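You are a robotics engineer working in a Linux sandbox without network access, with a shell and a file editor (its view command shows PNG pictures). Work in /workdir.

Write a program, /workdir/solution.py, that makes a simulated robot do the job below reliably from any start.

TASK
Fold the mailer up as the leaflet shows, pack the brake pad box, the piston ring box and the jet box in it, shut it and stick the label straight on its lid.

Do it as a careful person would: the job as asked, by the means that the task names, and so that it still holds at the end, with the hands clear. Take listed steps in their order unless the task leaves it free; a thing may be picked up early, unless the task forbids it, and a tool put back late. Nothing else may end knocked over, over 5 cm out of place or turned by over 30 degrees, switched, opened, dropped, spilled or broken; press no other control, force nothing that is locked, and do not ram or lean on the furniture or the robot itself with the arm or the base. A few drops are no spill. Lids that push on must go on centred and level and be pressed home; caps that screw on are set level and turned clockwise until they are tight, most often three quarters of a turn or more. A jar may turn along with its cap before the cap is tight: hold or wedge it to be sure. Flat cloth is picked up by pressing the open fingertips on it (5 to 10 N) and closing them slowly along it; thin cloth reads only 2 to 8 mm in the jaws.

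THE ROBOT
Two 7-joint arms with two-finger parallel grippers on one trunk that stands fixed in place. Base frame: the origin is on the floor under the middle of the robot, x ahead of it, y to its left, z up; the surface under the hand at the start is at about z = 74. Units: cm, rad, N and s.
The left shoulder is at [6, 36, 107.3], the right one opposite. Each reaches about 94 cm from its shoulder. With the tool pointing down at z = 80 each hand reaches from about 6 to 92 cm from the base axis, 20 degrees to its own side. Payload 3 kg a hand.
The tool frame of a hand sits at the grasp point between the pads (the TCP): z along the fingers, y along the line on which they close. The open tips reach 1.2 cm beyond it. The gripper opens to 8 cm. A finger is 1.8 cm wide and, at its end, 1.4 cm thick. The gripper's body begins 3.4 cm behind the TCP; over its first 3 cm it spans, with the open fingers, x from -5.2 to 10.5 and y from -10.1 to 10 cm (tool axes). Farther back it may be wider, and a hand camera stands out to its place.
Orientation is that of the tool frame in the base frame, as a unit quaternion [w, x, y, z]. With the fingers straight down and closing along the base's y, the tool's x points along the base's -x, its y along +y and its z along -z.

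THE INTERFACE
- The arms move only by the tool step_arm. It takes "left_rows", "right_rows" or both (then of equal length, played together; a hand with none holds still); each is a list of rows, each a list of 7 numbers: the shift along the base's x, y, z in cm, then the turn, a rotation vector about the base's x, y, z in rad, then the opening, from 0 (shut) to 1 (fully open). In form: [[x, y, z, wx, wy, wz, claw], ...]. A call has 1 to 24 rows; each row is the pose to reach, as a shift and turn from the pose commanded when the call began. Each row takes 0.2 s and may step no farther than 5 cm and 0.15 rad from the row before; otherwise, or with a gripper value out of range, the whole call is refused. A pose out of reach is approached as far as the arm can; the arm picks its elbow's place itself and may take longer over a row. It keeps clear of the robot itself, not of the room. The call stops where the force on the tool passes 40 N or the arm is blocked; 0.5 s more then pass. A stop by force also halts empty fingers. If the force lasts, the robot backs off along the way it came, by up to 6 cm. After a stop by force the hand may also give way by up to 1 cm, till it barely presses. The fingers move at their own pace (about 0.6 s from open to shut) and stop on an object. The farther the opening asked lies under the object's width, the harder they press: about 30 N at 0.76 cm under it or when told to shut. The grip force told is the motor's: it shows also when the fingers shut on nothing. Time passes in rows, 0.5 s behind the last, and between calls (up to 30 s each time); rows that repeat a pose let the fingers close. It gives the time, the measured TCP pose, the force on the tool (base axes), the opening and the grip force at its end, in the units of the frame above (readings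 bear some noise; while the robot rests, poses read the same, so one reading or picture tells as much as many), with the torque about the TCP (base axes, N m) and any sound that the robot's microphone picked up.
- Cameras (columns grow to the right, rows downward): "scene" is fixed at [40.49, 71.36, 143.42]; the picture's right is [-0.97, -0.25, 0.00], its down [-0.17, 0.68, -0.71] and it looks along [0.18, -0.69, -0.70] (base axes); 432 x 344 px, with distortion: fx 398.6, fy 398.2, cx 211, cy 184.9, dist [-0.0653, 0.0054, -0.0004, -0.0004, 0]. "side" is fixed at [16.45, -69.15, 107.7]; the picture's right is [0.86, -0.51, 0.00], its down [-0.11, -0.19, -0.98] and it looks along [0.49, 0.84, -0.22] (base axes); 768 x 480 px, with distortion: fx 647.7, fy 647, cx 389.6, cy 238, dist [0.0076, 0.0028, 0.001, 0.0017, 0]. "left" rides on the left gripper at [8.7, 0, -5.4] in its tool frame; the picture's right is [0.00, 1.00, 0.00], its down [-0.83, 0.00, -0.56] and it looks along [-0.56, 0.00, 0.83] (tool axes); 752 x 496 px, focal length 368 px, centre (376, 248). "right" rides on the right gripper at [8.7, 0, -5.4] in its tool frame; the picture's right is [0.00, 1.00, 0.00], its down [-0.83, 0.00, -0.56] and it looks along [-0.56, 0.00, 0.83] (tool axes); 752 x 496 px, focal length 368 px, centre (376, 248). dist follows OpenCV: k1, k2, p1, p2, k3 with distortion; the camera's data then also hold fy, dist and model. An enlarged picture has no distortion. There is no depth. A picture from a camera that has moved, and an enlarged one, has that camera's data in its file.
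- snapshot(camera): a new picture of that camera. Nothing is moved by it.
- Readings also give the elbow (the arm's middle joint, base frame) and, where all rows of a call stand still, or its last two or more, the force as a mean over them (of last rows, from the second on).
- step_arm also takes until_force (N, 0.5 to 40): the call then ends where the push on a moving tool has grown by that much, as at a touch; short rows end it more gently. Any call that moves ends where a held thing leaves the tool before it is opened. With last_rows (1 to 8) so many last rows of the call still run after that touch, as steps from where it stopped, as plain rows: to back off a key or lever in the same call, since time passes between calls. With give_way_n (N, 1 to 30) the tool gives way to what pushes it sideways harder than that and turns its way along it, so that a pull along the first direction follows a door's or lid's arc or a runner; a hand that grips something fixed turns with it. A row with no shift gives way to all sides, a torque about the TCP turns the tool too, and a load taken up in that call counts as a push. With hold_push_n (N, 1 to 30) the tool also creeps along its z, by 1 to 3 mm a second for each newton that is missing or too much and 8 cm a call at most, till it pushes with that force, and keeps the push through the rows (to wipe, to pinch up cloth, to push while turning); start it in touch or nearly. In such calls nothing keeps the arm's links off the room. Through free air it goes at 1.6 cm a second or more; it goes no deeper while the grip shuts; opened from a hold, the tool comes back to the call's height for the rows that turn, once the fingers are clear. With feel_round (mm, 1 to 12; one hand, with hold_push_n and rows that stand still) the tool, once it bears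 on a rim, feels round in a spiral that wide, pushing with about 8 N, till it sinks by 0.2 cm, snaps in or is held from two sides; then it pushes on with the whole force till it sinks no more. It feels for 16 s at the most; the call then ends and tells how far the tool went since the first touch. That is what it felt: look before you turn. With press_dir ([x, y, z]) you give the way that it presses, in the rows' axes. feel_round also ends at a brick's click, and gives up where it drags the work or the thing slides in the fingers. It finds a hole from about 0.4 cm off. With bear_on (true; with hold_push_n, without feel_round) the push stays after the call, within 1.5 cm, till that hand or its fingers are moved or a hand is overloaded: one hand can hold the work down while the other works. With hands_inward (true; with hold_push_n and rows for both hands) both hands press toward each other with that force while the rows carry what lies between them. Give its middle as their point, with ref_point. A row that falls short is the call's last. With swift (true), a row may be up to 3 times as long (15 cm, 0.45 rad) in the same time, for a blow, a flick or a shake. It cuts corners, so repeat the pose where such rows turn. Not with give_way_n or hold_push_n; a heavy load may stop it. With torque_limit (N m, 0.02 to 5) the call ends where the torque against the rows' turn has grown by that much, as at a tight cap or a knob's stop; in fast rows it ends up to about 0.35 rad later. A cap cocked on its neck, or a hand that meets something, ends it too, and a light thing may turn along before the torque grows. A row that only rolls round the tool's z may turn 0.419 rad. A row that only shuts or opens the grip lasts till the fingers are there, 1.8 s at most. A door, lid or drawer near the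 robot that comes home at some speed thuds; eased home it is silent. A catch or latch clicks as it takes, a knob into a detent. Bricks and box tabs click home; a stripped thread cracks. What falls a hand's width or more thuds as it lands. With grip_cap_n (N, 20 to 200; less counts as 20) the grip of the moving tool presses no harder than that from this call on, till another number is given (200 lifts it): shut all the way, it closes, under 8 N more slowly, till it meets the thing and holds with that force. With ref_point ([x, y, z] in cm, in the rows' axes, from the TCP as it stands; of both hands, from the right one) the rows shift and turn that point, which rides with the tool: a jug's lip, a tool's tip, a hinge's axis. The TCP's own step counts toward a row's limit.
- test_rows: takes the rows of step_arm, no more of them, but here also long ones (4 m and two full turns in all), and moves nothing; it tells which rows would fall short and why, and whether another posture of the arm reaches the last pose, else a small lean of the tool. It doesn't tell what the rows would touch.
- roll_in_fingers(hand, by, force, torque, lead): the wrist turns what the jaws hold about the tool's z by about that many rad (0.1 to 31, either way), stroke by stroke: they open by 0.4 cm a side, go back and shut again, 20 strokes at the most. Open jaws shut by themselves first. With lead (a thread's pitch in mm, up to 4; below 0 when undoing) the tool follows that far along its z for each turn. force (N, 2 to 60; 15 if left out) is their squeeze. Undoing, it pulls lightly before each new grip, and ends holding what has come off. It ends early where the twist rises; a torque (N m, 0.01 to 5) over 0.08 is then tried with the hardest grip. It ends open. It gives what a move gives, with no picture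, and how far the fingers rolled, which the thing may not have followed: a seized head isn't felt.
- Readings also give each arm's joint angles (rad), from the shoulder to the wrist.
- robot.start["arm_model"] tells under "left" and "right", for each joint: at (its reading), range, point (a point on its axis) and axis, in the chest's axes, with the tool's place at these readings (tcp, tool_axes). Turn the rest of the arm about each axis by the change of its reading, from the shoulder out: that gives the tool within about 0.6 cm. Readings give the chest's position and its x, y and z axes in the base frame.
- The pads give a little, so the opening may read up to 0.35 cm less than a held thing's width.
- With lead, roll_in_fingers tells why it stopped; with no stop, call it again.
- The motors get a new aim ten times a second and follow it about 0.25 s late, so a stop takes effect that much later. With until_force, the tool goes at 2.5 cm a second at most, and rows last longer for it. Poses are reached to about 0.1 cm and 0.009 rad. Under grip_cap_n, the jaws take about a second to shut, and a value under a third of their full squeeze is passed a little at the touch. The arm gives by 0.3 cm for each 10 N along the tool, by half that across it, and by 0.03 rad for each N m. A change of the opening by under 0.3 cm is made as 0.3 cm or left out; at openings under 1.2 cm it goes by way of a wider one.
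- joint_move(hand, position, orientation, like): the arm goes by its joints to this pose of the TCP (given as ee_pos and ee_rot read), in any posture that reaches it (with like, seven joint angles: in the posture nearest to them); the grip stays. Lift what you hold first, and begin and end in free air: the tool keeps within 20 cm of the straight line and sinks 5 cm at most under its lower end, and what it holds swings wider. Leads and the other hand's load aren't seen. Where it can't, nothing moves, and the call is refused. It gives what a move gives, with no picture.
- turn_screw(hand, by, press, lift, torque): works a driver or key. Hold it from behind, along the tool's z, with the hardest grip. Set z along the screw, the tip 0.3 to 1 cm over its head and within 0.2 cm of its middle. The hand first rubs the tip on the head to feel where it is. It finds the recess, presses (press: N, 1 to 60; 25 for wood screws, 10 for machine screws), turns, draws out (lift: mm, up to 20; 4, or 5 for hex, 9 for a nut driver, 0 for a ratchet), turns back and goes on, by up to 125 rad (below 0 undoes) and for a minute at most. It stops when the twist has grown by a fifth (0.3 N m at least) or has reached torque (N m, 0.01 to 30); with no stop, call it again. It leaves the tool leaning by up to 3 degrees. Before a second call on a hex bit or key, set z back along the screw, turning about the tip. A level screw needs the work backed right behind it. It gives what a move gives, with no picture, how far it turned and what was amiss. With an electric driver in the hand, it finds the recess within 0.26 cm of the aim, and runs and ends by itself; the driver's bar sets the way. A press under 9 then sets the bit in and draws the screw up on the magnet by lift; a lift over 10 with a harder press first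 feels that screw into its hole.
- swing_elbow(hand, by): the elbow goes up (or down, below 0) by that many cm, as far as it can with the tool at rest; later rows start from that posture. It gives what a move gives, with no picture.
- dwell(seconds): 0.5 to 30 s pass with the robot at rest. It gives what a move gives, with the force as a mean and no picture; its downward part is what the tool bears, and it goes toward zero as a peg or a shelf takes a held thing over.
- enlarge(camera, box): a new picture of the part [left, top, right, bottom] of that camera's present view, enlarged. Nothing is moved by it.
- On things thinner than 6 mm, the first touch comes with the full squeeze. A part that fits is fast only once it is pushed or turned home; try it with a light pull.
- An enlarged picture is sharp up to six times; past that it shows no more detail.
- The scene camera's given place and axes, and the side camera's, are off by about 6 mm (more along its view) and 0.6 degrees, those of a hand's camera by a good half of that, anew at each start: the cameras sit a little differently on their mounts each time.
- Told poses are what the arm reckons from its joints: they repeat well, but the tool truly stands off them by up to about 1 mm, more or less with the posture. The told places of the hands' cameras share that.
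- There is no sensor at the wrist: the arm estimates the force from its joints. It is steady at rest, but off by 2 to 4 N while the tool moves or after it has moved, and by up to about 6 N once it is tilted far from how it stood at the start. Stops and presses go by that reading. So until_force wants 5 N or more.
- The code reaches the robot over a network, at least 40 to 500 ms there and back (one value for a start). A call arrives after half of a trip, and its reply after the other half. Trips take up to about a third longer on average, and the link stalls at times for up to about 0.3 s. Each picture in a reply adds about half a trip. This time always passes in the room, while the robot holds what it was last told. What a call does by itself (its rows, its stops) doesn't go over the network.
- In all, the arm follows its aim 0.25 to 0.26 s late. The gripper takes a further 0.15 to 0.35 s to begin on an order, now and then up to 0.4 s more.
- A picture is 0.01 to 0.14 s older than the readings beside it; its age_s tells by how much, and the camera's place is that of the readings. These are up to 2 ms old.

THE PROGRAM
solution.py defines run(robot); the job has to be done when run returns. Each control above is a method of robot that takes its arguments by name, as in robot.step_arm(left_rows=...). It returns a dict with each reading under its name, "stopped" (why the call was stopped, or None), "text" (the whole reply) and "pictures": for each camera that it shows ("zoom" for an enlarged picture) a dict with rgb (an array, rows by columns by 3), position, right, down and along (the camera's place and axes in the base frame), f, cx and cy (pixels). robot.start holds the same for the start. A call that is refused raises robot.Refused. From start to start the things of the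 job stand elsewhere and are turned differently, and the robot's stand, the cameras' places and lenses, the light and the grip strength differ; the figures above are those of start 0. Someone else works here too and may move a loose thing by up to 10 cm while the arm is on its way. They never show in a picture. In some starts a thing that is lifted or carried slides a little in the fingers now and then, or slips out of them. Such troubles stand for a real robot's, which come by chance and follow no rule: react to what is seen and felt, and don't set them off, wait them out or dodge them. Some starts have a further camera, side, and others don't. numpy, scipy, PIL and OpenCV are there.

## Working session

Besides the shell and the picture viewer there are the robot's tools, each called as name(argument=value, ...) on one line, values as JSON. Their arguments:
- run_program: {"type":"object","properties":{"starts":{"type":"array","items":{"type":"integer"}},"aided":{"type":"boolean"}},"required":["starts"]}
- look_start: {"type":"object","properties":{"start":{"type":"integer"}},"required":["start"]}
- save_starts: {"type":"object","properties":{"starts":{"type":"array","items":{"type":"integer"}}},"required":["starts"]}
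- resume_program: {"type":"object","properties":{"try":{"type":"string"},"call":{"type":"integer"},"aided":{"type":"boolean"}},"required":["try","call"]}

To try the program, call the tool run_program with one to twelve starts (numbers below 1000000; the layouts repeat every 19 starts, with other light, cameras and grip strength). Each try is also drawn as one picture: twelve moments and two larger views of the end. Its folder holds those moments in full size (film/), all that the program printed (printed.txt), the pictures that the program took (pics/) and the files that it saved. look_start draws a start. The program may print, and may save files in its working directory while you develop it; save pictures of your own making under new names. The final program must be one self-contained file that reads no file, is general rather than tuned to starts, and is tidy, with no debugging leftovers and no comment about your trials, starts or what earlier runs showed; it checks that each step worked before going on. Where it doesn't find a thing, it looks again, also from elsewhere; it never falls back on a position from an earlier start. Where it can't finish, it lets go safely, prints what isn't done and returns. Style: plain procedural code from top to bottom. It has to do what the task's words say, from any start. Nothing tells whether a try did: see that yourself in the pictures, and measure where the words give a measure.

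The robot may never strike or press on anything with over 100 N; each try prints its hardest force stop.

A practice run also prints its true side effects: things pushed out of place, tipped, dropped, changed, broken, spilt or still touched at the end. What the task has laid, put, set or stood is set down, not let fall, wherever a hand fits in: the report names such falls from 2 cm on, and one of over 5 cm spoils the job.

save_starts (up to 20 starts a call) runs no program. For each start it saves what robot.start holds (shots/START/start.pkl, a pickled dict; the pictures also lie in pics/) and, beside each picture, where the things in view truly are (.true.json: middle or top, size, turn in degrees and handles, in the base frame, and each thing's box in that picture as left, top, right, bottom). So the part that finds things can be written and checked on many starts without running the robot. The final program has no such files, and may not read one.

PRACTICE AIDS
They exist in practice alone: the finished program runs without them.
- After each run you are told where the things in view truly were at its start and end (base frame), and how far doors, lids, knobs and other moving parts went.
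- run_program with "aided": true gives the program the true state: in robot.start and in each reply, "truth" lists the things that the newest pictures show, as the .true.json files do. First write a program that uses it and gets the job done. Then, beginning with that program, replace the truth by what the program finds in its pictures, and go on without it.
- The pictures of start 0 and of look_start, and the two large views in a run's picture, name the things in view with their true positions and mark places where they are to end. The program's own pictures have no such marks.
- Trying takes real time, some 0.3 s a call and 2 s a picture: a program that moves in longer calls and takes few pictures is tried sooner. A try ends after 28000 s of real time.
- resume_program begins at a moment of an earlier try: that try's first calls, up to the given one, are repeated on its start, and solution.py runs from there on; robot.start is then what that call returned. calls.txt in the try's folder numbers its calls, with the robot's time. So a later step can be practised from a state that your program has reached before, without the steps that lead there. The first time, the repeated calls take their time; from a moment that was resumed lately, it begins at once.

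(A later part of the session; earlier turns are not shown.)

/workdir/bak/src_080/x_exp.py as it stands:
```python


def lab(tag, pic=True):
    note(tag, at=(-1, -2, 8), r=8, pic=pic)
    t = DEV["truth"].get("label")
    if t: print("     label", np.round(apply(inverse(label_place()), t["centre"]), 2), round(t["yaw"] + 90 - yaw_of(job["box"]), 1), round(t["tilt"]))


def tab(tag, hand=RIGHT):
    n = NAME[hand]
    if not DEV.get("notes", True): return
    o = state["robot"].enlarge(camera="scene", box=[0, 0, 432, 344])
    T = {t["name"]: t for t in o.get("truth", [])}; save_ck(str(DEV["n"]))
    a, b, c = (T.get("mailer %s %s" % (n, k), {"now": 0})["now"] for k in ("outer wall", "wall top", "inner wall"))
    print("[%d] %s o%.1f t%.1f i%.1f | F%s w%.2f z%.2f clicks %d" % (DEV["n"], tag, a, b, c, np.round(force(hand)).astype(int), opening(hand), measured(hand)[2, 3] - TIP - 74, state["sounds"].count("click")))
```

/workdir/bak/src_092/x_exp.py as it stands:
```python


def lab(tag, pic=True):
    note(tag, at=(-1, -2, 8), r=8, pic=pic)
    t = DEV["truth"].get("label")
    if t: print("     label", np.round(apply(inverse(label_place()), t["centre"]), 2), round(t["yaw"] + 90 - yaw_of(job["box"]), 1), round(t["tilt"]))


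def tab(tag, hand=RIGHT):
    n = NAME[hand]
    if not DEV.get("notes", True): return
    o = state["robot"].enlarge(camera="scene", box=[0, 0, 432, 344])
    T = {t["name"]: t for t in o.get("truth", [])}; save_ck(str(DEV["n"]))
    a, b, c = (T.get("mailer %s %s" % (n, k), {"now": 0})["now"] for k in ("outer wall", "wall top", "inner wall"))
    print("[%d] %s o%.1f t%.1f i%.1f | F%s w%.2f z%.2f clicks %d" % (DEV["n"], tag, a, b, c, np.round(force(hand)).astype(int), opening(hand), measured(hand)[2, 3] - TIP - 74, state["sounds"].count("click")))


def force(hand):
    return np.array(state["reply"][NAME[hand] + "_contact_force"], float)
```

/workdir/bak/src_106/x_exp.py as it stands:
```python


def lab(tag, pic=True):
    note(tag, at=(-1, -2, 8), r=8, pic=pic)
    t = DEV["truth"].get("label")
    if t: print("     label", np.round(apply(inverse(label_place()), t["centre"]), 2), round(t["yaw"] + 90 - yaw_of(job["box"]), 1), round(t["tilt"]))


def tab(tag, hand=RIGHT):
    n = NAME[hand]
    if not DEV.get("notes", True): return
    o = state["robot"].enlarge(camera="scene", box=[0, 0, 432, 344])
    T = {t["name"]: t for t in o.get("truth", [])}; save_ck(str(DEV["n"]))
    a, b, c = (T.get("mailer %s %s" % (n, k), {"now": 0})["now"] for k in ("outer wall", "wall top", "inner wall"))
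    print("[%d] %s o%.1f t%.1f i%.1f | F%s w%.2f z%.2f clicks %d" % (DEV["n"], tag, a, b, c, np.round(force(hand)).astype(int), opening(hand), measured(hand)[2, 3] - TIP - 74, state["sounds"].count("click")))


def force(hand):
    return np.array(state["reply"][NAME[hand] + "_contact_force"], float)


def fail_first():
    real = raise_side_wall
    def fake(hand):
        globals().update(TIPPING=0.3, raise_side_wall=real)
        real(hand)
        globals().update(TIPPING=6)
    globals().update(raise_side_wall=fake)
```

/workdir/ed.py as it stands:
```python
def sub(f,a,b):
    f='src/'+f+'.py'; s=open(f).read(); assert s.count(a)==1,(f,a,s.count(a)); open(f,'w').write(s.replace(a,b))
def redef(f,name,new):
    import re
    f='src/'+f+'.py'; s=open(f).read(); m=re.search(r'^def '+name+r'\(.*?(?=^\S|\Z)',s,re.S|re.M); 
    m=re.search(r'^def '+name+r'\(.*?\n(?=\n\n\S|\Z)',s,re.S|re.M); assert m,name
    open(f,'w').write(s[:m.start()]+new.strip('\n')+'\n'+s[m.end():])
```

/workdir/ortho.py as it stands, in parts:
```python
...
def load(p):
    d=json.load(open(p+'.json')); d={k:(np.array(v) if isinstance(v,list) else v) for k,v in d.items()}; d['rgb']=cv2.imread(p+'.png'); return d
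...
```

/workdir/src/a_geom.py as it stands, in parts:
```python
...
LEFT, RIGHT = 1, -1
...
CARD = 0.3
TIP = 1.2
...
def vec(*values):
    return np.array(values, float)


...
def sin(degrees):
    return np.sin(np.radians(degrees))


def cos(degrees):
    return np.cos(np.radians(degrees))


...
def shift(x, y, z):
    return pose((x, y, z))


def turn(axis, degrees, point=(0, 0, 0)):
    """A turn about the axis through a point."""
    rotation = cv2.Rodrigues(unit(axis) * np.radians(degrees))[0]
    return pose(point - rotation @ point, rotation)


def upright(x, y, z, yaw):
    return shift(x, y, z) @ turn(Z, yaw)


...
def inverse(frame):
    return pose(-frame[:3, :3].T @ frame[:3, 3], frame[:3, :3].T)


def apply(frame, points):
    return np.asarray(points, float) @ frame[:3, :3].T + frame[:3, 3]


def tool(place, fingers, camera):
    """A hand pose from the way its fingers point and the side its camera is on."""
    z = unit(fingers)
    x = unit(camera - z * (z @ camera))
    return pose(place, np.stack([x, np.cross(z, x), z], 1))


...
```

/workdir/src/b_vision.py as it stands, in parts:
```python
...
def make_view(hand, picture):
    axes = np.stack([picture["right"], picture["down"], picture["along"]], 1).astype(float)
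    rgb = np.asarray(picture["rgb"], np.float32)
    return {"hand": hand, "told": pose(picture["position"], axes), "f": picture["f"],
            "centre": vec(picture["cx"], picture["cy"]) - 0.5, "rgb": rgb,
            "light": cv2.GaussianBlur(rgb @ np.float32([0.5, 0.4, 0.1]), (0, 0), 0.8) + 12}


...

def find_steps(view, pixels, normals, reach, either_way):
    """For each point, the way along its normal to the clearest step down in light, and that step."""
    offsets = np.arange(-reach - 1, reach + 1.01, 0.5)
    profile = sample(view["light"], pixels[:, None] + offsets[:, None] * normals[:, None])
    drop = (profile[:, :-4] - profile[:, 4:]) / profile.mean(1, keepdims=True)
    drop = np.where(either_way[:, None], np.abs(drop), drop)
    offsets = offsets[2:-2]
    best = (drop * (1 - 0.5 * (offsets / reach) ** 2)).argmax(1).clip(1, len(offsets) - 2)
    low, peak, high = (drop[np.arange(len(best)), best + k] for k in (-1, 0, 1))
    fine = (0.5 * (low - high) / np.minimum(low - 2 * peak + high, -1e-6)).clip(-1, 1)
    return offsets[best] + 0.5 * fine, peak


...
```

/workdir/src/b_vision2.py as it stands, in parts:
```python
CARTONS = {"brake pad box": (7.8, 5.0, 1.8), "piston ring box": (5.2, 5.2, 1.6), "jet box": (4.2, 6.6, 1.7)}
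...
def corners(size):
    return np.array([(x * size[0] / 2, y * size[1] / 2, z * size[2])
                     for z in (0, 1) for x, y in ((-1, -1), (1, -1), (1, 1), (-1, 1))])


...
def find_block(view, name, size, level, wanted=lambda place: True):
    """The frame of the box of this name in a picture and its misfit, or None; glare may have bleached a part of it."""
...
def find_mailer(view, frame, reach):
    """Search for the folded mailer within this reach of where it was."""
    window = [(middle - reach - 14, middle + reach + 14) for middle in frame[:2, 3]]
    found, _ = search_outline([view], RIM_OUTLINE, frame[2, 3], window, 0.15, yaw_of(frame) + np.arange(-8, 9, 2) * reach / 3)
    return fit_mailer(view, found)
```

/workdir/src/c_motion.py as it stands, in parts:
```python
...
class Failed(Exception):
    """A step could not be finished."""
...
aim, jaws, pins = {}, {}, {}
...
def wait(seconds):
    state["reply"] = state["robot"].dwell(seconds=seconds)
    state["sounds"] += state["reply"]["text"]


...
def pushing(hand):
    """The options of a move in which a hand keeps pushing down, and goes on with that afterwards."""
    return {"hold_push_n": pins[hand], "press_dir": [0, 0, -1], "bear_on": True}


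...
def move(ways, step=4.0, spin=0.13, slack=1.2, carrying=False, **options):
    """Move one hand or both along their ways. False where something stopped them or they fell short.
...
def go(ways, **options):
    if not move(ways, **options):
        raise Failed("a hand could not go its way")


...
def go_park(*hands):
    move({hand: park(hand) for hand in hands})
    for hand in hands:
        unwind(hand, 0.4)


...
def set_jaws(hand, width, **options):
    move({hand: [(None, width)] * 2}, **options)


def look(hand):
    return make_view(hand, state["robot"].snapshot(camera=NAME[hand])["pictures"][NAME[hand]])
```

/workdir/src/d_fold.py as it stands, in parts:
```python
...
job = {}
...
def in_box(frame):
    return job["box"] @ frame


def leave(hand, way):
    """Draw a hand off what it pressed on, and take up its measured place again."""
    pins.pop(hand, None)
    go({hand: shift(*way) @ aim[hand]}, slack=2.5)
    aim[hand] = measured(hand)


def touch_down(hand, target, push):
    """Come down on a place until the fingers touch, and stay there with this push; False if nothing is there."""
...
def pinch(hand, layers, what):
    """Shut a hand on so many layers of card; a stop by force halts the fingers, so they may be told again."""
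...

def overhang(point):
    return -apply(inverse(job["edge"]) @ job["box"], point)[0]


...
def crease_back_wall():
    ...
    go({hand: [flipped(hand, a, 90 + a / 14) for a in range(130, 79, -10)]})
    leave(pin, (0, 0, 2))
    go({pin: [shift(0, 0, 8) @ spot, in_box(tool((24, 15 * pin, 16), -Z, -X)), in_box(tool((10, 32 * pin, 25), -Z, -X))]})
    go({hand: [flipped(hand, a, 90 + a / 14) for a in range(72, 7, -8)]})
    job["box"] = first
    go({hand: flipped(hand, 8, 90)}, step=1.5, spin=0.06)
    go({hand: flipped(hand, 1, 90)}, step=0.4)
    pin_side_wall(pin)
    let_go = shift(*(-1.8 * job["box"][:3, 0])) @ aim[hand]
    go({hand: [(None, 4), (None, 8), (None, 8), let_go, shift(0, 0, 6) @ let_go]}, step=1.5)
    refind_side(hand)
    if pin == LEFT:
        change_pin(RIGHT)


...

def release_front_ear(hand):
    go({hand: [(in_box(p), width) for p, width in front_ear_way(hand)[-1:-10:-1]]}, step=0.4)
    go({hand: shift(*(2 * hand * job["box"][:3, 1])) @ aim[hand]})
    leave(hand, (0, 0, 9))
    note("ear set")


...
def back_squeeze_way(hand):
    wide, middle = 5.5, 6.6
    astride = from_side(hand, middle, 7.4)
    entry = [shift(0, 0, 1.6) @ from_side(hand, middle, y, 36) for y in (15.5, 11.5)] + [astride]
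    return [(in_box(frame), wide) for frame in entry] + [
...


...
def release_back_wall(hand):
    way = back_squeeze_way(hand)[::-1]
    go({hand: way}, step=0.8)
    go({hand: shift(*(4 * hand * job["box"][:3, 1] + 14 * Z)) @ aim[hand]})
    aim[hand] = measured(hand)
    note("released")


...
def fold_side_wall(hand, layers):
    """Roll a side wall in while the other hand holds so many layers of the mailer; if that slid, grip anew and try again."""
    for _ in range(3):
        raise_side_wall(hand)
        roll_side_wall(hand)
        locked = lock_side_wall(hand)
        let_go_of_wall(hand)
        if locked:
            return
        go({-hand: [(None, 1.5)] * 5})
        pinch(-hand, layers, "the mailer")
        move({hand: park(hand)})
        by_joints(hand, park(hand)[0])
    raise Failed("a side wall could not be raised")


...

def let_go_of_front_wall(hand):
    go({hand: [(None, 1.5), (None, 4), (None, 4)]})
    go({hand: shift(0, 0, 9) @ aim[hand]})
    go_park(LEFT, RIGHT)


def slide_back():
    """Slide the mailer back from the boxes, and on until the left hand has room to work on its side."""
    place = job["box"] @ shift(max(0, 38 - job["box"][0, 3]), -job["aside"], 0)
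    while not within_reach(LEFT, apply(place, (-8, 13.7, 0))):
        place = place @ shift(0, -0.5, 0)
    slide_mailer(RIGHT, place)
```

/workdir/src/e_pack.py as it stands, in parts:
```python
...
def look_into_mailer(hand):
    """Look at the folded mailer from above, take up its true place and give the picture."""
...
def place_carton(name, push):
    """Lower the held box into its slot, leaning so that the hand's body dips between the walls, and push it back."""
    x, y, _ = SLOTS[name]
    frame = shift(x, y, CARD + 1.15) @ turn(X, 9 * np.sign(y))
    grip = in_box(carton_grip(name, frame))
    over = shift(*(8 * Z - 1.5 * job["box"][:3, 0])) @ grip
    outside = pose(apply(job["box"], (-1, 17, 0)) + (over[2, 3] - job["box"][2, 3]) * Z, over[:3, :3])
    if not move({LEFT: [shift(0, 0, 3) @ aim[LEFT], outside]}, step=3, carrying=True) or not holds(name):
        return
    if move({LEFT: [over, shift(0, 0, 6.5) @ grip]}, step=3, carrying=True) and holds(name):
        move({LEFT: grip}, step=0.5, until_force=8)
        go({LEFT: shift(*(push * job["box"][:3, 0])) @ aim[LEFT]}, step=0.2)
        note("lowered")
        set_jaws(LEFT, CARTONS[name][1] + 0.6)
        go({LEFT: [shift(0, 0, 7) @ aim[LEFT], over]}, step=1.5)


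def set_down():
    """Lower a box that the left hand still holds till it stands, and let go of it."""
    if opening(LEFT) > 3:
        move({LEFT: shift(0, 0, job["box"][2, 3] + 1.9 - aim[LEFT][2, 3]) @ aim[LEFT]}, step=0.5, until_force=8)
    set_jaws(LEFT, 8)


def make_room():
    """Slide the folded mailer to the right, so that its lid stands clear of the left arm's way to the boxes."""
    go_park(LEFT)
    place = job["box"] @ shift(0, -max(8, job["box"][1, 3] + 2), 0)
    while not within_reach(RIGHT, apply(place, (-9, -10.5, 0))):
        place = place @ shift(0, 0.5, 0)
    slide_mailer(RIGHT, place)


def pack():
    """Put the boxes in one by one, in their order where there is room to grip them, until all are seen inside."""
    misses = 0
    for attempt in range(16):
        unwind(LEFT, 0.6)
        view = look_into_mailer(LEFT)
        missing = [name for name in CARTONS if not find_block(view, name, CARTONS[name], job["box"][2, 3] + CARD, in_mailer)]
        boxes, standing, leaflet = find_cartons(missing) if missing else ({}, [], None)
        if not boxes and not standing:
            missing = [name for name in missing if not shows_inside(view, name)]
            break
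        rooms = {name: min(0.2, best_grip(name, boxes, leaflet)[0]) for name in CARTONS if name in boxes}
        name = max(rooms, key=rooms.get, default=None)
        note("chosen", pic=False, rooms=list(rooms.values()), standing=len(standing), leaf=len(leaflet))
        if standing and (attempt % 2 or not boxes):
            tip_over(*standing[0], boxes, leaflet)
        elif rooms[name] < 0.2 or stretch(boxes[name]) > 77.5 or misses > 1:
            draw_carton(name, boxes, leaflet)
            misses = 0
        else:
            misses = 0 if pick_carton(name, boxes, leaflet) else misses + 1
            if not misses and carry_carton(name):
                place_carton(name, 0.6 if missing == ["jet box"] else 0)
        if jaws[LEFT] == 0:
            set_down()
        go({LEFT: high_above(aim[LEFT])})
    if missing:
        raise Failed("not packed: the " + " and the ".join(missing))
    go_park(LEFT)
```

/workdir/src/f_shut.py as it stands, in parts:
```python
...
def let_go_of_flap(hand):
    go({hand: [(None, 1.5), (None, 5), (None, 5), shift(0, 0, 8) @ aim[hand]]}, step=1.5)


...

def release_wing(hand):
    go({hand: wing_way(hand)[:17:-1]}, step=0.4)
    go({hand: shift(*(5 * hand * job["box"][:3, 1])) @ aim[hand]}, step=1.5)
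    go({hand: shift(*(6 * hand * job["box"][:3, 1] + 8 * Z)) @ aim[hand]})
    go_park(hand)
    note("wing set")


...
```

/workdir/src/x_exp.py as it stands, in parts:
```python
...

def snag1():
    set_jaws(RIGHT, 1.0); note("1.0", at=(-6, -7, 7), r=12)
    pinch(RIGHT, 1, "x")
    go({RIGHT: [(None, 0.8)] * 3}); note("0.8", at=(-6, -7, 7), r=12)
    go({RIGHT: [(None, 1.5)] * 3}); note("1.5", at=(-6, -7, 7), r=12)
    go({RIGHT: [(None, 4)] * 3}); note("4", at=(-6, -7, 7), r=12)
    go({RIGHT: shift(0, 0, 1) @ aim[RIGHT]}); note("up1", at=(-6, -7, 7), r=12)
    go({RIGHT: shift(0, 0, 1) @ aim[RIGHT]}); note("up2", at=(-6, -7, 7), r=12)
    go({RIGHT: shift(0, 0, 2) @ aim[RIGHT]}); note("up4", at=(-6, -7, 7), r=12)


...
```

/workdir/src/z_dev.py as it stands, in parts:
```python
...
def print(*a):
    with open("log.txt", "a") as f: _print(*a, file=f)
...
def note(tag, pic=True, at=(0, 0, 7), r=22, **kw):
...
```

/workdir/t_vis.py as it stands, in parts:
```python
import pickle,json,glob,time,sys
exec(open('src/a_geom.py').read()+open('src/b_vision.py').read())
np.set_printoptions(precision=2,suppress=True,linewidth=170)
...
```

View /workdir/v/a.png

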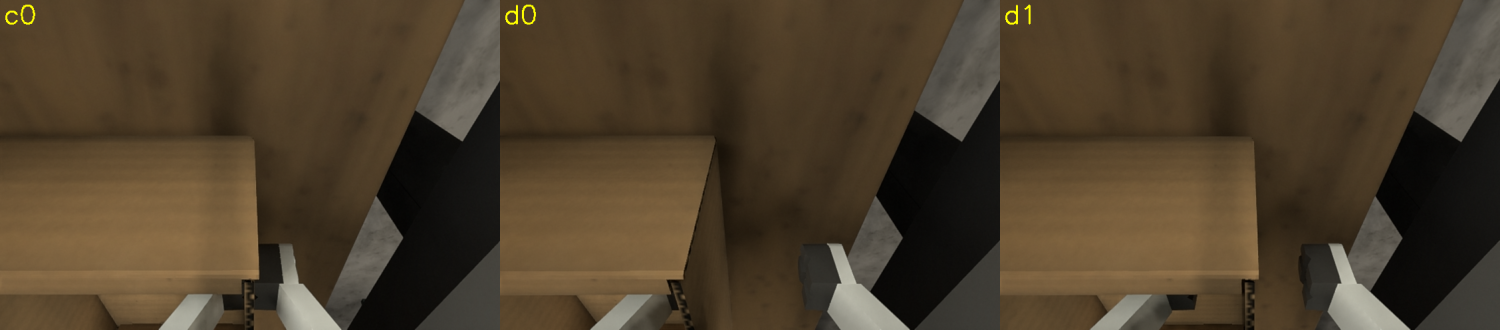

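```bash
cd /workdir && python3 - <<'E'
exec(open('ed.py').read())
sub('d_fold','''def overhang(point):''','''def unpinch(hand):
    """Ease the grip before the jaws part, since card that is squeezed hard clings to the pads."""
    move({hand: [(None, 0)] * 6}, grip_cap_n=20)
    move({hand: [(None, 1.3)] * 3})
    set_jaws(hand, 1.3, grip_cap_n=200)


def overhang(point):''')
sub('d_fold','''    let_go = shift(*(-1.8 * job["box"][:3, 0])) @ aim[hand]
    go({hand: [(None, 4), (None, 8), (None, 8), let_go, shift(0, 0, 6) @ let_go]}, step=1.5)
''','''    unpinch(hand)
    clear = shift(*(-1.8 * job["box"][:3, 0])) @ aim[hand]
    go({hand: [(None, 4), (None, 8), (None, 8), clear, shift(0, 0, 6) @ clear]}, step=1.5)
''')
sub('d_fold','''def release_front_ear(hand):
''','''def release_front_ear(hand):
    unpinch(hand)
''')
sub('d_fold','''    way = back_squeeze_way(hand)[::-1]
    go({hand: way}, step=0.8)
''','''    unpinch(hand)
    go({hand: back_squeeze_way(hand)[::-1]}, step=0.8)
''')
sub('d_fold','''        go({-hand: [(None, 1.5)] * 5})
''','''        unpinch(-hand)
''')
redef('d_fold','let_go_of_front_wall','''
def let_go_of_front_wall(hand):
    """Open the jaws and lift the hand; where the mailer has gone along with a finger, pinch it and open again first."""
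    for _ in range(5):
        before = look(hand)
        unpinch(hand)
        go({hand: [(None, 4)] * 3})
        if looks_alike(before, look(hand)):
            break
        go({hand: [(None, 1.3)] * 3})
        pinch(hand, 1, "the front wall")
    else:
        raise Failed("the front wall clings to a finger")
    go({hand: shift(0, 0, 9) @ aim[hand]})
    go_park(LEFT, RIGHT)
''')
sub('b_vision','''def find_steps(''','''def looks_alike(before, after):
    """Whether what stands just beyond the fingertips has stayed in its place between two pictures."""
    column, row = before["centre"].astype(int)
    patch = before["light"][row - 25:row + 80, column - 45:column + 45]
    around = after["light"][row - 35:row + 90, column - 70:column + 70]
    return cv2.matchTemplate(around, patch, cv2.TM_CCOEFF_NORMED).max() > 0.85


def find_steps(''')
sub('f_shut','''    go({hand: [(None, 1.5), (None, 5), (None, 5), shift(0, 0, 8) @ aim[hand]]}, step=1.5)
''','''    unpinch(hand)
    go({hand: [(None, 5), (None, 5), shift(0, 0, 8) @ aim[hand]]}, step=1.5)
''')
sub('f_shut','''def release_wing(hand):
''','''def release_wing(hand):
    if jaws[hand] == 0:
        unpinch(hand)
''')
sub('e_pack','''    """Lower a box that the left hand still holds till it stands, and let go of it."""
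''','''    """Give empty jaws time to shut; lower a box that the left hand still holds till it stands, and let go of it."""
    wait(1.5)
''')
E
cat > t_alike.py <<'E'
import glob,pickle,json,sys
exec(''.join(open(f).read() for f in sorted(glob.glob('src/[a-h]_*.py'))))
def L(t):
    p,box,mt=pickle.load(open(f'runs/113_start151/s_{t}.pkl','rb')); return make_view(RIGHT,p)
def score(before,after):
    column, row = before["centre"].astype(int)
    patch = before["light"][row - 25:row + 80, column - 45:column + 45]
    around = after["light"][row - 35:row + 90, column - 70:column + 70]
    return cv2.matchTemplate(around, patch, cv2.TM_CCOEFF_NORMED).max()
for a,b in (('a','b'),('c0','d0'),('c1','d1'),('c2','d2')): print(a,b,score(L(a),L(b)))
# packed boxes as seen
def view_of(f):
    j=json.load(open(f[:-4]+'.json')); j['rgb']=cv2.imread(f)[:,:,::-1]; return make_view(LEFT,j)
for d in sorted(glob.glob('runs/10[78]_start*')):
    for f in sorted(glob.glob(d+'/pics/*_left.png'))[::-1][:8]:
        v=view_of(f); eye=v['told'][:3,3]
        job['box'],share=find_mailer(v,upright(eye[0]+11.5,eye[1]-2,74,-2),3)
        if share<0.6: continue
        fits={n:find_block(v,n,CARTONS[n],74+CARD,in_mailer) for n in CARTONS}
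        if not all(fits.values()): continue
        out=[]
        for n,(fr,mis) in fits.items():
            c=apply(inverse(job['box'])@fr,corners(CARTONS[n]))
            out.append('%s y%.1f..%.1f x%.1f m%.2f'%(n[0],c[:,1].min(),c[:,1].max(),c[:,0].min(),mis))
        print(d[-3:],*out,sep=' | '); break
E
python3 t_alike.py; sed -n 52,88p src/b_vision2.py
```

```text
a b 0.9961658
c0 d0 -0.15016185
c1 d1 0.9973651
c2 d2 0.99513537
133 | b y1.5..6.8 x-3.9 m0.09 | p y-6.6..-1.3 x0.2 m0.12 | j y-6.0..0.7 x-4.1 m0.12
134 | b y1.0..6.1 x-3.5 m0.08 | p y-6.2..-1.0 x0.2 m0.13 | j y-6.4..0.3 x-4.1 m0.07
136 | b y1.0..6.3 x-3.6 m0.07 | p y-6.8..-1.5 x0.3 m0.11 | j y-6.6..0.2 x-4.2 m0.09
137 | b y1.4..6.8 x-3.7 m0.07 | p y-6.1..-0.7 x-0.2 m0.13 | j y-6.0..0.8 x-4.6 m0.08
139 | b y0.9..6.4 x-3.6 m0.07 | p y-6.3..-1.0 x0.3 m0.11 | j y-6.1..0.5 x-4.2 m0.08
140 | b y1.1..6.9 x-3.9 m0.07 | p y-6.2..-0.8 x0.0 m0.09 | j y-6.1..0.7 x-4.4 m0.10
141 | b y1.7..6.9 x-3.7 m0.09 | p y-6.2..-0.9 x0.1 m0.13 | j y-6.1..0.6 x-4.4 m0.08
142 | b y1.2..6.6 x-3.7 m0.09 | p y-6.6..-1.1 x-0.0 m0.13 | j y-6.2..0.7 x-4.4 m0.09
143 | b y1.3..6.5 x-3.6 m0.07 | p y-6.6..-1.3 x0.2 m0.12 | j y-6.3..0.5 x-4.3 m0.10
145 | b y1.3..6.8 x-3.8 m0.07 | p y-6.3..-0.8 x0.0 m0.09 | j y-6.1..0.7 x-4.5 m0.09
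146 | b y3.7..9.0 x-3.6 m0.12 | p y-1.7..3.6 x0.1 m0.12 | j y-6.2..0.4 x-4.1 m0.11
147 | b y1.2..6.4 x-3.5 m0.08 | p y-6.1..-0.9 x0.3 m0.11 | j y-6.1..0.6 x-4.2 m0.08
148 | b y1.4..6.6 x-3.5 m0.08 | p y-6.4..-1.2 x0.4 m0.10 | j y-6.3..0.4 x-4.2 m0.10
149 | b y1.0..6.4 x-3.9 m0.08 | p y-7.0..-1.6 x0.1 m0.12 | j y-6.3..0.5 x-4.3 m0.11
150 | b y1.8..7.1 x-3.7 m0.07 | p y-6.0..-0.8 x0.1 m0.13 | j y-6.0..0.6 x-4.3 m0.11
def fit_block(view, blob, size, level):
    """Fit a block that stands at this level to the outline of a blob; its frame and the misfit in cm."""
    ways = np.array([(cos(a), sin(a)) for a in range(0, 360, 10)])
    reach = (blob @ ways.T).max(0)
    middle = on_level(view, (blob.max(0) + blob.min(0)) / 2, level + size[2] / 2)
    scale = view["f"] / np.linalg.norm(middle - view["told"][:3, 3])

    def misses(n):
        pixels = project(view, apply(upright(n[0], n[1], level, n[2]), corners(size)))
        return np.append((pixels @ ways.T).max(0) + n[3] - reach, n[3])

    best = min((least_squares(misses, (*middle[:2], yaw, 0), loss="soft_l1", x_scale=(1, 1, 10, 1), max_nfev=25)
                for yaw in (-60, 0, 60)), key=lambda fit: fit.cost)
    return upright(*best.x[:2], level, wrap(best.x[2], 180)), np.sqrt(np.mean(best.fun ** 2)) / scale


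def find_block(view, name, size, level, wanted=lambda place: True):
    """The frame of the box of this name in a picture and its misfit, or None; glare may have bleached a part of it."""
    scale = view["f"] / (view["told"][2, 3] - level)
    coloured = cv2.medianBlur(np.uint8(colour_mask(view, name, scale)), 3)
    _, greener, brighter = colours(view, wood_colour(view))
    near = cv2.distanceTransform(1 - coloured, cv2.DIST_L2, 3) < 4 * scale
    bleached = near & (brighter > np.where(greener < -0.15, 0.4, 1.0))
    found = []
    for mask in (coloured, coloured | bleached):
        mask = cv2.morphologyEx(mask, cv2.MORPH_CLOSE, disc(0.7 * scale))
        for line in cv2.findContours(mask, cv2.RETR_EXTERNAL, cv2.CHAIN_APPROX_NONE)[0]:
            blob = cv2.convexHull(line)[:, 0].astype(float)
            flat = on_level(view, blob, level + size[2])
            area = cv2.contourArea(np.float32(flat[:, :2]))
            tinted = coloured[cv2.fillConvexPoly(np.zeros_like(mask), np.int32(blob), 1) > 0].mean()
            sized = 0.6 * size[0] * size[1] < area < 2.5 * np.prod(size) / min(size)
            if len(blob) > 3 and sized and tinted > 0.2 and wanted(flat.mean(0)):
                found.append(fit_block(view, blob, size, level))
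    return min(found, key=lambda fit: fit[1], default=None)
```

```bash
cd /workdir && python3 - <<'E'
exec(open('ed.py').read())
sub('e_pack','''    over = shift(*(8 * Z - 1.5 * job["box"][:3, 0])) @ grip
''','''    over = shift(*(8 * Z - 1.5 * (x > 0) * job["box"][:3, 0])) @ grip
''')
sub('e_pack','''def make_room():''','''def way_clear(name, frame):
    """How far along and across the mailer a packed box must slide to lie clear of where the flap and the wings go down."""
    x, y, _ = apply(inverse(job["box"]) @ frame, corners(CARTONS[name])).T
    return vec((x.min() < -5.5) * (-4.6 - x.min()), (y.max() > 7.5) * (6.4 - y.max()) - (y.min() < -7.25) * (6.4 + y.min()), 0)


def nudge_carton(name, frame, way):
    """Press on a packed box and slide it, leaning so that the hand's body dips between the walls."""
    x, y, top = apply(inverse(job["box"]) @ frame, (0, 0, CARTONS[name][2]))
    lean = np.copysign(max(12, 9 + 1.5 * abs(y)), y)
    spot = in_box(shift(np.clip(x, -2.5, 0.5), y, top + 0.4) @ turn(X, lean) @ tool((0, 0, TIP), -Z, -X))
    over = shift(*(10 * Z - (x > 0) * job["box"][:3, 0])) @ spot
    go({LEFT: [(shift(0, 0, 12) @ over, 0), over]})
    if move({LEFT: shift(0, 0, 0.9) @ spot}, step=0.5, until_force=8) and touch_down(LEFT, spot, 5):
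        move({LEFT: shift(*(job["box"][:3, :3] @ way)) @ aim[LEFT]}, step=0.3, **pushing(LEFT))
    note("nudged", at=(0, 0, 4), r=14, way=way[:2])
    leave(LEFT, 9 * Z)
    go({LEFT: (shift(0, 0, 12) @ over, 8)})


def clear_walls():
    """Look straight down into the mailer, and slide boxes that have come to lie by a wall toward its middle."""
    for _ in range(5):
        go({LEFT: in_box(tool((1.5, 0, 31), (-sin(10), 0, -cos(10)), -X))})
        view, strays = look(LEFT), []
        for name, size in CARTONS.items():
            fits = [find_block(view, name, size, job["box"][2, 3] + up, in_mailer) for up in (CARD, CARD + 1.7)]
            frame, misfit = min(filter(None, fits), key=lambda fit: fit[1], default=(None, 1))
            note(name, pic=False, misfits=[f[1] for f in fits if f], at0=apply(inverse(job["box"]), frame[:3, 3]) if frame is not None else 0)
            if misfit < 0.3 and way_clear(name, frame).any():
                strays.append((name, frame, way_clear(name, frame)))
        if not strays:
            return
        nudge_carton(*strays[0])
        look_into_mailer(LEFT)


def make_room():''')
sub('e_pack','''        raise Failed("not packed: the " + " and the ".join(missing))
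''','''        raise Failed("not packed: the " + " and the ".join(missing))
    clear_walls()
''')
s=open('src/x_exp.py').read()
s=s[:s.index('def snag1')]
s+='''def spoil(name, dx, dy):
    view = look_into_mailer(LEFT)
    frame = find_block(view, name, CARTONS[name], job["box"][2, 3] + CARD, in_mailer)[0]
    nudge_carton(name, frame, vec(dx, dy, 0))
    look_into_mailer(LEFT)
'''
open('src/x_exp.py','w').write(s)
E
ls -d runs/*_start13 runs/*_start32 runs/*_start51 2>/dev/null | tr '\n' ' '; ls runs/*_start13/ck_pack.pkl runs/*_start32/ck_pack.pkl runs/*_start51/ck_pack.pkl
```

```text
runs/075_start32 runs/075_start32/ck_pack.pklls: cannot access 'runs/*_start13/ck_pack.pkl': No such file or directory
ls: cannot access 'runs/*_start51/ck_pack.pkl': No such file or directory
```

```bash
cd /workdir && python3 build.py "adopt;look_into_mailer(LEFT);clear_walls;spoil('jet box',-1.3,-2.4);spoil('brake pad box',0,2.2);clear_walls( );go_park(LEFT);move_mailer_in..push_lid_down(LEFT)" 075_start32 pack '{"boxes":True}'
```

```text
resume 075_start32 call 411
```

resume_program(try="108_start146", call=360, aided=true)

```text
start 146: the program ran to its end; ended at 865 s after 12 calls; force stops 1, the hardest at 70 N; side effects: parcel flap is still touched; picture: runs/115_start146/film.png
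truly, at the start (base frame, cm): mailer middle [44.4, -2.0, 74.1], turned -108.0 degrees; brake pad box middle [61.9, 22.3, 74.9], turned -104.0 degrees; mailer inside top [44.8, -2.1, 74.3], turned -108.0 degrees; piston ring box middle [74.5, 12.7, 74.8], turned 131.0 degrees; jet box middle [65.7, 13.8, 74.8], turned -81.0 degrees; label middle [58.7, -30.8, 81.5], turned -75.0 degrees; label feeder middle [62.6, -29.7, 77.7], turned -75.0 degrees; mailer right lid wing middle [59.2, -18.8, 74.1], turned to 0.0 degrees (shut 90.0, open 0.0); mailer tuck flap middle [71.4, -10.8, 74.1], turned to -0.0 degrees (shut 90.0, open 0.0); mailer left inner wall middle [51.0, 18.1, 74.1], turned to 0.0 degrees (shut 90.0, open 0.0); mailer lid middle [62.7, -8.0, 74.1], turned to -0.0 degrees (shut 90.0, open 0.0); mailer right back ear middle [49.7, -16.6, 74.1], turned to 0.0 degrees (shut 90.0, open 0.0); mailer left wall top middle [49.8, 14.4, 74.1], turned to 0.0 degrees (shut 90.0, open 0.0); mailer left back ear middle [57.3, 6.7, 74.1], turned to 0.0 degrees (shut 90.0, open 0.0); mailer left outer wall middle [48.6, 10.8, 74.1], turned to 0.0 degrees (shut 90.0, open 0.0); mailer back wall middle [53.7, -5.0, 74.1], turned to -0.0 degrees (shut 90.0, open 0.0)
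truly, at the end (base frame, cm): mailer middle [24.7, -7.2, 88.8], turned -105.0 degrees; brake pad box middle [22.9, -5.4, 90.0], turned -107.0 degrees; mailer inside top [25.0, -7.4, 89.0], turned -105.0 degrees; piston ring box middle [23.8, -13.5, 87.8], turned 73.0 degrees; jet box middle [19.6, -11.1, 87.5], turned -19.0 degrees; label middle [58.7, -30.8, 81.5], turned -75.0 degrees; mailer lid middle [29.0, -13.1, 102.0], turned to -10.7 degrees (shut 90.0, open 0.0); mailer left lid wing middle [31.7, -2.7, 105.8], turned to -1.4 degrees (shut 90.0, open 0.0); mailer tuck flap middle [29.5, -16.2, 110.6], turned to -12.8 degrees (shut 90.0, open 0.0); mailer left wall top middle [25.3, -0.5, 98.6], turned to 88.5 degrees (shut 90.0, open 0.0); mailer left back ear middle [29.4, -0.6, 95.7], turned to 89.9 degrees (shut 90.0, open 0.0); mailer back wall middle [29.8, -10.1, 93.1], turned to 87.9 degrees (shut 90.0, open 0.0); mailer left inner wall middle [26.0, 0.1, 95.2], turned to 90.9 degrees (shut 90.0, open 0.0); mailer left outer wall middle [26.2, 0.8, 95.4], turned to 89.6 degrees (shut 90.0, open 0.0); mailer left front ear middle [22.9, 1.5, 94.6], turned to 90.0 degrees (shut 90.0, open 0.0); mailer right lid wing middle [26.3, -23.5, 98.4], turned to 0.1 degrees (shut 90.0, open 0.0)
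truly, parts that move: mailer right lid wing turns from 90 (shut) to 0 (open) degrees: 0 at the start, -0.7 to 0.1 on the way, 0.1 at the end; mailer tuck flap turns from 90 (shut) to 0 (open) degrees: -0 at the start, -12.8 to -0 on the way, -12.8 at the end; mailer left inner wall turns from 90 (shut) to 0 (open) degrees: 0 at the start, 0 to 90.9 on the way, 90.9 at the end; mailer lid turns from 90 (shut) to 0 (open) degrees: -0 at the start, -10.7 to 3.3 on the way, -10.7 at the end; mailer right back ear turns from 90 (shut) to 0 (open) degrees: 0 at the start, 0 to 89.7 on the way, 89.5 at the end; mailer left wall top turns from 90 (shut) to 0 (open) degrees: 0 at the start, 0 to 88.9 on the way, 88.5 at the end; mailer left back ear turns from 90 (shut) to 0 (open) degrees: 0 at the start, 0 to 90 on the way, 89.9 at the end; mailer left outer wall turns from 90 (shut) to 0 (open) degrees: 0 at the start, 0 to 89.7 on the way, 89.6 at the end
FAILED in look_into_mailer(LEFT) the folded mailer was not found [1398]
```

```bash
cd /workdir && cat runs/115_start146/log.txt | sed -E 's/ (B|F|[LR](i|t|be|fe|o))=[0-9]+//g' | cut -c1-230
```

```text
[414] adopted: lid=-10 flap=-12 M=[ 0.  0. 13.  0. 20.] b[-2.17, 1.25, 14.3] p[0.77, -6.25, 12.0] j[-3.91, -5.11, 11.8] | L[ 0 -1 -2] 7.98 R[ 1  0 -1] 7.98
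FAILED in look_into_mailer(LEFT) the folded mailer was not found [1398]
[423] failed: lid=-11 flap=-13 M=[-6.6 -0.3 14.8 -8.  21. ]  | L[-1 -1 -3] 7.98 R[ 1  0 -1] 7.98
```

```bash
cd /workdir && python3 build.py "adopt(None,0);set_down;go({LEFT:high_above(aim[LEFT])});pack;spoil('jet box',-1.3,-2.4);spoil('brake pad box',0,2.2);clear_walls( );go_park(LEFT);move_mailer_in..push_lid_down(LEFT)" 075_start32 pack '{"boxes":True}'
```

```text
resume 075_start32 call 411
```

resume_program(try="108_start146", call=312, aided=true)

```text
start 146: the program ran to its end; ended at 1119 s after 186 calls; force stops 0; side effects: none; picture: runs/116_start146/film.png
truly, at the start (base frame, cm): mailer middle [44.4, -2.0, 74.1], turned -108.0 degrees; brake pad box middle [61.9, 22.3, 74.9], turned -104.0 degrees; mailer inside top [44.8, -2.1, 74.3], turned -108.0 degrees; piston ring box middle [74.5, 12.7, 74.8], turned 131.0 degrees; jet box middle [65.7, 13.8, 74.8], turned -81.0 degrees; label middle [58.7, -30.8, 81.5], turned -75.0 degrees; label feeder middle [62.6, -29.7, 77.7], turned -75.0 degrees; mailer right lid wing middle [59.2, -18.8, 74.1], turned to 0.0 degrees (shut 90.0, open 0.0); mailer tuck flap middle [71.4, -10.8, 74.1], turned to -0.0 degrees (shut 90.0, open 0.0); mailer left inner wall middle [51.0, 18.1, 74.1], turned to 0.0 degrees (shut 90.0, open 0.0); mailer lid middle [62.7, -8.0, 74.1], turned to -0.0 degrees (shut 90.0, open 0.0); mailer right back ear middle [49.7, -16.6, 74.1], turned to 0.0 degrees (shut 90.0, open 0.0); mailer left wall top middle [49.8, 14.4, 74.1], turned to 0.0 degrees (shut 90.0, open 0.0); mailer left back ear middle [57.3, 6.7, 74.1], turned to 0.0 degrees (shut 90.0, open 0.0); mailer left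 outer wall middle [48.6, 10.8, 74.1], turned to 0.0 degrees (shut 90.0, open 0.0); mailer back wall middle [53.7, -5.0, 74.1], turned to -0.0 degrees (shut 90.0, open 0.0)
truly, at the end (base frame, cm): mailer middle [46.2, -0.2, 74.1], turned -92.0 degrees; brake pad box middle [46.5, 3.8, 75.2], turned -93.0 degrees; mailer inside top [46.6, -0.2, 74.3], turned -92.0 degrees; piston ring box middle [48.4, -3.7, 75.1], turned 87.0 degrees; jet box middle [42.2, -4.4, 75.1], turned -1.0 degrees; label middle [58.7, -30.8, 81.5], turned -75.0 degrees; mailer tuck flap middle [40.4, 0.0, 79.3], turned to 94.9 degrees (shut 90.0, open 0.0); mailer lid middle [46.4, -0.2, 81.9], turned to 84.0 degrees (shut 90.0, open 0.0); mailer front wall middle [40.0, 0.0, 77.7], turned to 89.7 degrees (shut 90.0, open 0.0); mailer right wall top middle [45.9, -9.7, 81.3], turned to 89.2 degrees (shut 90.0, open 0.0); mailer right lid wing middle [45.8, -8.2, 79.3], turned to 103.9 degrees (shut 90.0, open 0.0); mailer right front ear middle [42.5, -9.6, 77.6], turned to 90.0 degrees (shut 90.0, open 0.0); mailer right inner wall middle [45.9, -9.3, 77.8], turned to 90.3 degrees (shut 90.0, open 0.0); mailer right outer wall middle [45.9, -10.0, 77.7], turned to 89.6 degrees (shut 90.0, open 0.0); mailer left lid wing middle [46.3, 8.3, 79.2], turned to 94.9 degrees (shut 90.0, open 0.0); mailer left wall top middle [46.5, 9.3, 81.3], turned to 88.5 degrees (shut 90.0, open 0.0)
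truly, parts that move: mailer right lid wing turns from 90 (shut) to 0 (open) degrees: 0 at the start, -0.7 to 172 on the way, 103.9 at the end; mailer tuck flap turns from 90 (shut) to 0 (open) degrees: -0 at the start, -1.4 to 114.4 on the way, 94.9 at the end; mailer left inner wall turns from 90 (shut) to 0 (open) degrees: 0 at the start, 0 to 90.9 on the way, 90.9 at the end; mailer lid turns from 90 (shut) to 0 (open) degrees: -0 at the start, -1.4 to 84.6 on the way, 84 at the end; mailer right back ear turns from 90 (shut) to 0 (open) degrees: 0 at the start, 0 to 89.8 on the way, 89.8 at the end; mailer left wall top turns from 90 (shut) to 0 (open) degrees: 0 at the start, 0 to 88.9 on the way, 88.5 at the end; mailer left back ear turns from 90 (shut) to 0 (open) degrees: 0 at the start, 0 to 90 on the way, 90 at the end; mailer left outer wall turns from 90 (shut) to 0 (open) degrees: 0 at the start, 0 to 89.6 on the way, 89.6 at the end
FAILED in push_lid_down(LEFT) the lid did not go down [1737]
```

```bash
cd /workdir && cat runs/116_start146/log.txt | sed -E 's/ (B|F|[LR](i|t|be|fe|o))=[0-9]+//g' | cut -c1-230
```

```text
[414] adopted: M=[0.  0.  0.1 0.  0. ] b[0.36, 3.59, 1.2] p[2.35, -3.14, 1.1] j[-2.65, -2.65, 8.8] | L[-2  0 -1] 6.42 R[ 0  1 -1] 7.98
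[423] brake pad box: M=[0.7 0.4 0.1 0.4 0. ] b[0.47, 3.79, 1.2] p[2.45, -3.14, 1.1] j[-2.65, -2.75, 1.1] | L[-1 -1  0] 8.01 R[ 1  1 -1] 7.98 misfits=[0.  0.1] at0=[0.4 4.2 0.3]
[424] piston ring box: M=[0.7 0.4 0.1 0.4 0. ] b[0.47, 3.79, 1.2] p[2.45, -3.14, 1.1] j[-2.65, -2.75, 1.1] | L[-1 -1  0] 8.01 R[ 1  1 -1] 7.98 misfits=[0.1 0.1] at0=[ 2.5 -2.9  0.3]
[425] jet box: M=[0.7 0.4 0.1 0.4 0. ] b[0.47, 3.79, 1.2] p[2.45, -3.14, 1.1] j[-2.65, -2.75, 1.1] | L[-1 -1  0] 8.01 R[ 1  1 -1] 7.98 misfits=[0.5 0.5] at0=[-0.8 -2.8  2. ]
[435] nudged: M=[ 0.5 -0.4  0.1  1.5  0. ] b[0.44, 3.89, 1.2] p[2.39, -3.09, 1.1] j[-3.55, -4.38, 1.1] | L[-1  0  5] 0.00 R[1 0 0] 7.98 way=[-1.3 -2.4]
[448] nudged: M=[0.7 0.  0.1 0.6 0. ] b[0.4, 5.59, 1.2] p[2.39, -3.19, 1.1] j[-3.55, -4.38, 1.1] | L[-1 -3  5] 0.00 R[ 1 -1 -1] 7.98 way=[0.  2.2]
[455] brake pad box: M=[0.7 0.  0.1 0.6 0. ] b[0.3, 5.69, 1.2] p[2.39, -3.19, 1.1] j[-3.55, -4.38, 1.1] | L[ 2 -1  2] 7.98 R[1 0 0] 7.98 misfits=[0.1 0.1] at0=[0.4 5.8 0.3]
[456] piston ring box: M=[0.7 0.  0.1 0.6 0. ] b[0.3, 5.69, 1.2] p[2.39, -3.19, 1.1] j[-3.55, -4.38, 1.1] | L[ 2 -1  2] 7.98 R[1 0 0] 7.98 misfits=[0.1 0.1] at0=[ 2.5 -3.3  0.3]
[457] jet box: M=[0.7 0.  0.1 0.6 0. ] b[0.3, 5.69, 1.2] p[2.39, -3.19, 1.1] j[-3.55, -4.38, 1.1] | L[ 2 -1  2] 7.98 R[1 0 0] 7.98 misfits=[0.5 0.5] at0=[-3.3 -4.5  2. ]
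[464] nudged: M=[ 0.7 -0.1  0.1  0.6  0. ] b[0.27, 4.79, 1.5] p[2.39, -3.19, 1.1] j[-3.55, -4.38, 1.1] | L[-1  1  8] 0.00 R[0 0 0] 7.98 way=[-0.  -1.9]
[471] brake pad box: M=[0.7 0.4 0.1 0.5 0. ] b[0.27, 4.89, 1.2] p[2.39, -3.19, 1.1] j[-3.55, -4.38, 1.1] | L[-1 -1  0] 8.01 R[-1 -1  0] 7.98 misfits=[0.1 0.1] at0=[0.3 5.4 0.3]
[472] piston ring box: M=[0.7 0.4 0.1 0.5 0. ] b[0.27, 4.89, 1.2] p[2.39, -3.19, 1.1] j[-3.55, -4.38, 1.1] | L[-1 -1  0] 8.01 R[-1 -1  0] 7.98 misfits=[0.1 0.1] at0=[ 2.5 -2.9  0.3]
[473] jet box: M=[0.7 0.4 0.1 0.5 0. ] b[0.27, 4.89, 1.2] p[2.39, -3.19, 1.1] j[-3.55, -4.38, 1.1] | L[-1 -1  0] 8.01 R[-1 -1  0] 7.98 misfits=[0.2 0.2] at0=[-3.4 -4.1  0.3]
[480] nudged: M=[0.7 0.3 0.1 0.5 0. ] b[0.33, 3.79, 1.2] p[2.39, -3.09, 1.1] j[-3.55, -4.38, 1.1] | L[-2  0  8] 0.00 R[-1 -1 -1] 7.98 way=[-0.  -1.5]
[487] brake pad box: M=[0.7 0.4 0.1 0.5 0. ] b[0.33, 3.79, 1.2] p[2.39, -3.09, 1.1] j[-3.55, -4.38, 1.1] | L[0 0 0] 7.95 R[ 1  0 -1] 7.98 misfits=[0.1 0.1] at0=[0.3 4.2 0.3]
[488] piston ring box: M=[0.7 0.4 0.1 0.5 0. ] b[0.33, 3.79, 1.2] p[2.39, -3.09, 1.1] j[-3.55, -4.38, 1.1] | L[0 0 0] 7.95 R[ 1  0 -1] 7.98 misfits=[0.1 0.1] at0=[ 2.4 -2.9  0.3]
[489] jet box: M=[0.7 0.4 0.1 0.5 0. ] b[0.33, 3.79, 1.2] p[2.39, -3.09, 1.1] j[-3.55, -4.38, 1.1] | L[0 0 0] 7.95 R[ 1  0 -1] 7.98 misfits=[0.5] at0=[-3.  -4.5  0.3]
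[496] pinch the front wall: M=[-0.   0.4  0.2 -0.5  0. ] b[0.37, 3.79, 1.2] p[2.45, -3.14, 1.1] j[-3.48, -4.44, 1.2] | L[-2 -1 -1] 7.95 R[ 1  0 -1] 0.27
[498] slid y: M=[-0.1  0.4  0.2  0.   0. ] b[0.4, 3.9, 1.2] p[2.5, -3.3, 1.1] j[-3.5, -4.3, 1.2] | L[-1  0 -1] 7.95 R[ 0 -2  0] 0.27
[515] pinch the tuck flap: lid=2 M=[ 0.6  0.1  0.2 -0.5  0. ] b[0.33, 3.81, 1.2] p[2.46, -3.46, 1.1] j[-3.42, -4.46, 1.2] | L[-2 -2  2] 7.95 R[2 0 1] 0.27
[524] wing held: Lw=164 M=[0.1 0.1 0.2 0.5 0. ] b[0.4, 3.8, 1.2] p[2.4, -3.4, 1.1] j[-3.5, -4.4, 1.2] | L[-2 -1 -2] 1.32 R[ 2 -2 -1] 0.27
[530] wing set: Lw=95 M=[ 0.4  0.1  0.2 -0.5  0. ] b[0.23, 3.9, 1.2] p[2.46, -3.36, 1.1] j[-3.52, -4.46, 1.2] | L[-1 -2  1] 8.01 R[ 0 -1 -1] 0.27
[540] pinch the tuck flap: Lw=95 M=[0.4 0.1 0.1 0.5 0. ] b[0.3, 3.8, 1.2] p[2.4, -3.4, 1.1] j[-3.6, -4.4, 1.1] | L[ 0 -1  1] 0.27 R[ 1  0 -1] 7.98
[549] pinch a wing: Lw=95 Rw=172 M=[ 0.4  0.1  0.2 -0.5  0. ] b[0.23, 3.9, 1.2] p[2.46, -3.36, 1.1] j[-3.62, -4.36, 1.2] | L[ 2 -1  0] 0.27 R[-1  2 -2] 0.57
[558] flap 110: Lw=95 Rw=172 flap=107 M=[ 0.2  0.2  0.1 -2.5  0. ] b[0.2, 3.92, 1.2] p[2.38, -3.38, 1.1] j[-3.68, -4.3, 1.1] | L[1 1 5] 5.19 R[ 0  0 -2] 0.54
[567] wing set: Lw=95 Rw=104 flap=107 M=[ 0.2  0.2  0.1 -2.5  0. ] b[0.2, 3.92, 1.2] p[2.48, -3.37, 1.1] j[-3.67, -4.4, 1.1] | L[ 0 -1  3] 5.19 R[ 1 -1 -1] 7.98
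[572] wall held: Lw=95 Rw=104 flap=106 M=[ 0.2  0.2  0.1 -2.5  0. ] b[0.2, 3.92, 1.2] p[2.48, -3.37, 1.1] j[-3.67, -4.4, 1.2] | L[0 0 3] 5.19 R[-4  1 10] 4.44
[575] lid 50: Lw=95 lid=50 Rw=103 flap=114 M=[ 0.2  0.2  0.1 -1.5  0. ] b[0.26, 3.91, 1.2] p[2.42, -3.42, 1.1] j[-3.75, -4.33, 1.1] | L[-2  0  4] 4.38 R[-2  0  9] 4.47
[577] lid 66: Lw=95 lid=66 Rw=103 flap=114 M=[ 0.2  0.2  0.1 -1.5  0. ] b[0.26, 3.91, 1.2] p[2.42, -3.42, 1.1] j[-3.75, -4.33, 1.1] | L[-2  0  3] 4.35 R[-2  0 10] 4.47
[584] lid down: Lw=95 lid=83 Rw=104 flap=96 M=[ 0.6  0.2  0.1 -1.5  0. ] b[0.16, 4.01, 1.2] p[2.32, -3.42, 1.1] j[-3.85, -4.44, 1.1] | L[0 0 4] 6.18 R[ 1  0 -1] 7.98 z=8.31
[589] lid down: Lw=95 lid=84 Rw=104 flap=96 M=[ 0.6  0.2  0.1 -1.5  0. ] b[0.16, 4.01, 1.2] p[2.32, -3.42, 1.1] j[-3.85, -4.34, 1.1] | L[-2 -1  4] 6.18 R[ 0  0 -1] 7.98 z=8.29
[594] lid down: Lw=95 lid=85 Rw=104 flap=94 M=[ 0.6  0.2  0.1 -1.5  0. ] b[0.16, 4.01, 1.2] p[2.32, -3.42, 1.1] j[-3.85, -4.34, 1.1] | L[0 0 6] 6.18 R[ 0  0 -1] 7.98 z=8.32
FAILED in push_lid_down(LEFT) the lid did not go down [1737]
[597] failed: Lw=95 lid=84 Rw=104 flap=95 M=[ 0.6  0.2  0.1 -1.5  0. ] b[0.16, 4.01, 1.2] p[2.32, -3.42, 1.1] j[-3.85, -4.34, 1.1] | L[ 1 -1  1] 6.18 R[ 1  0 -1] 7.98
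```

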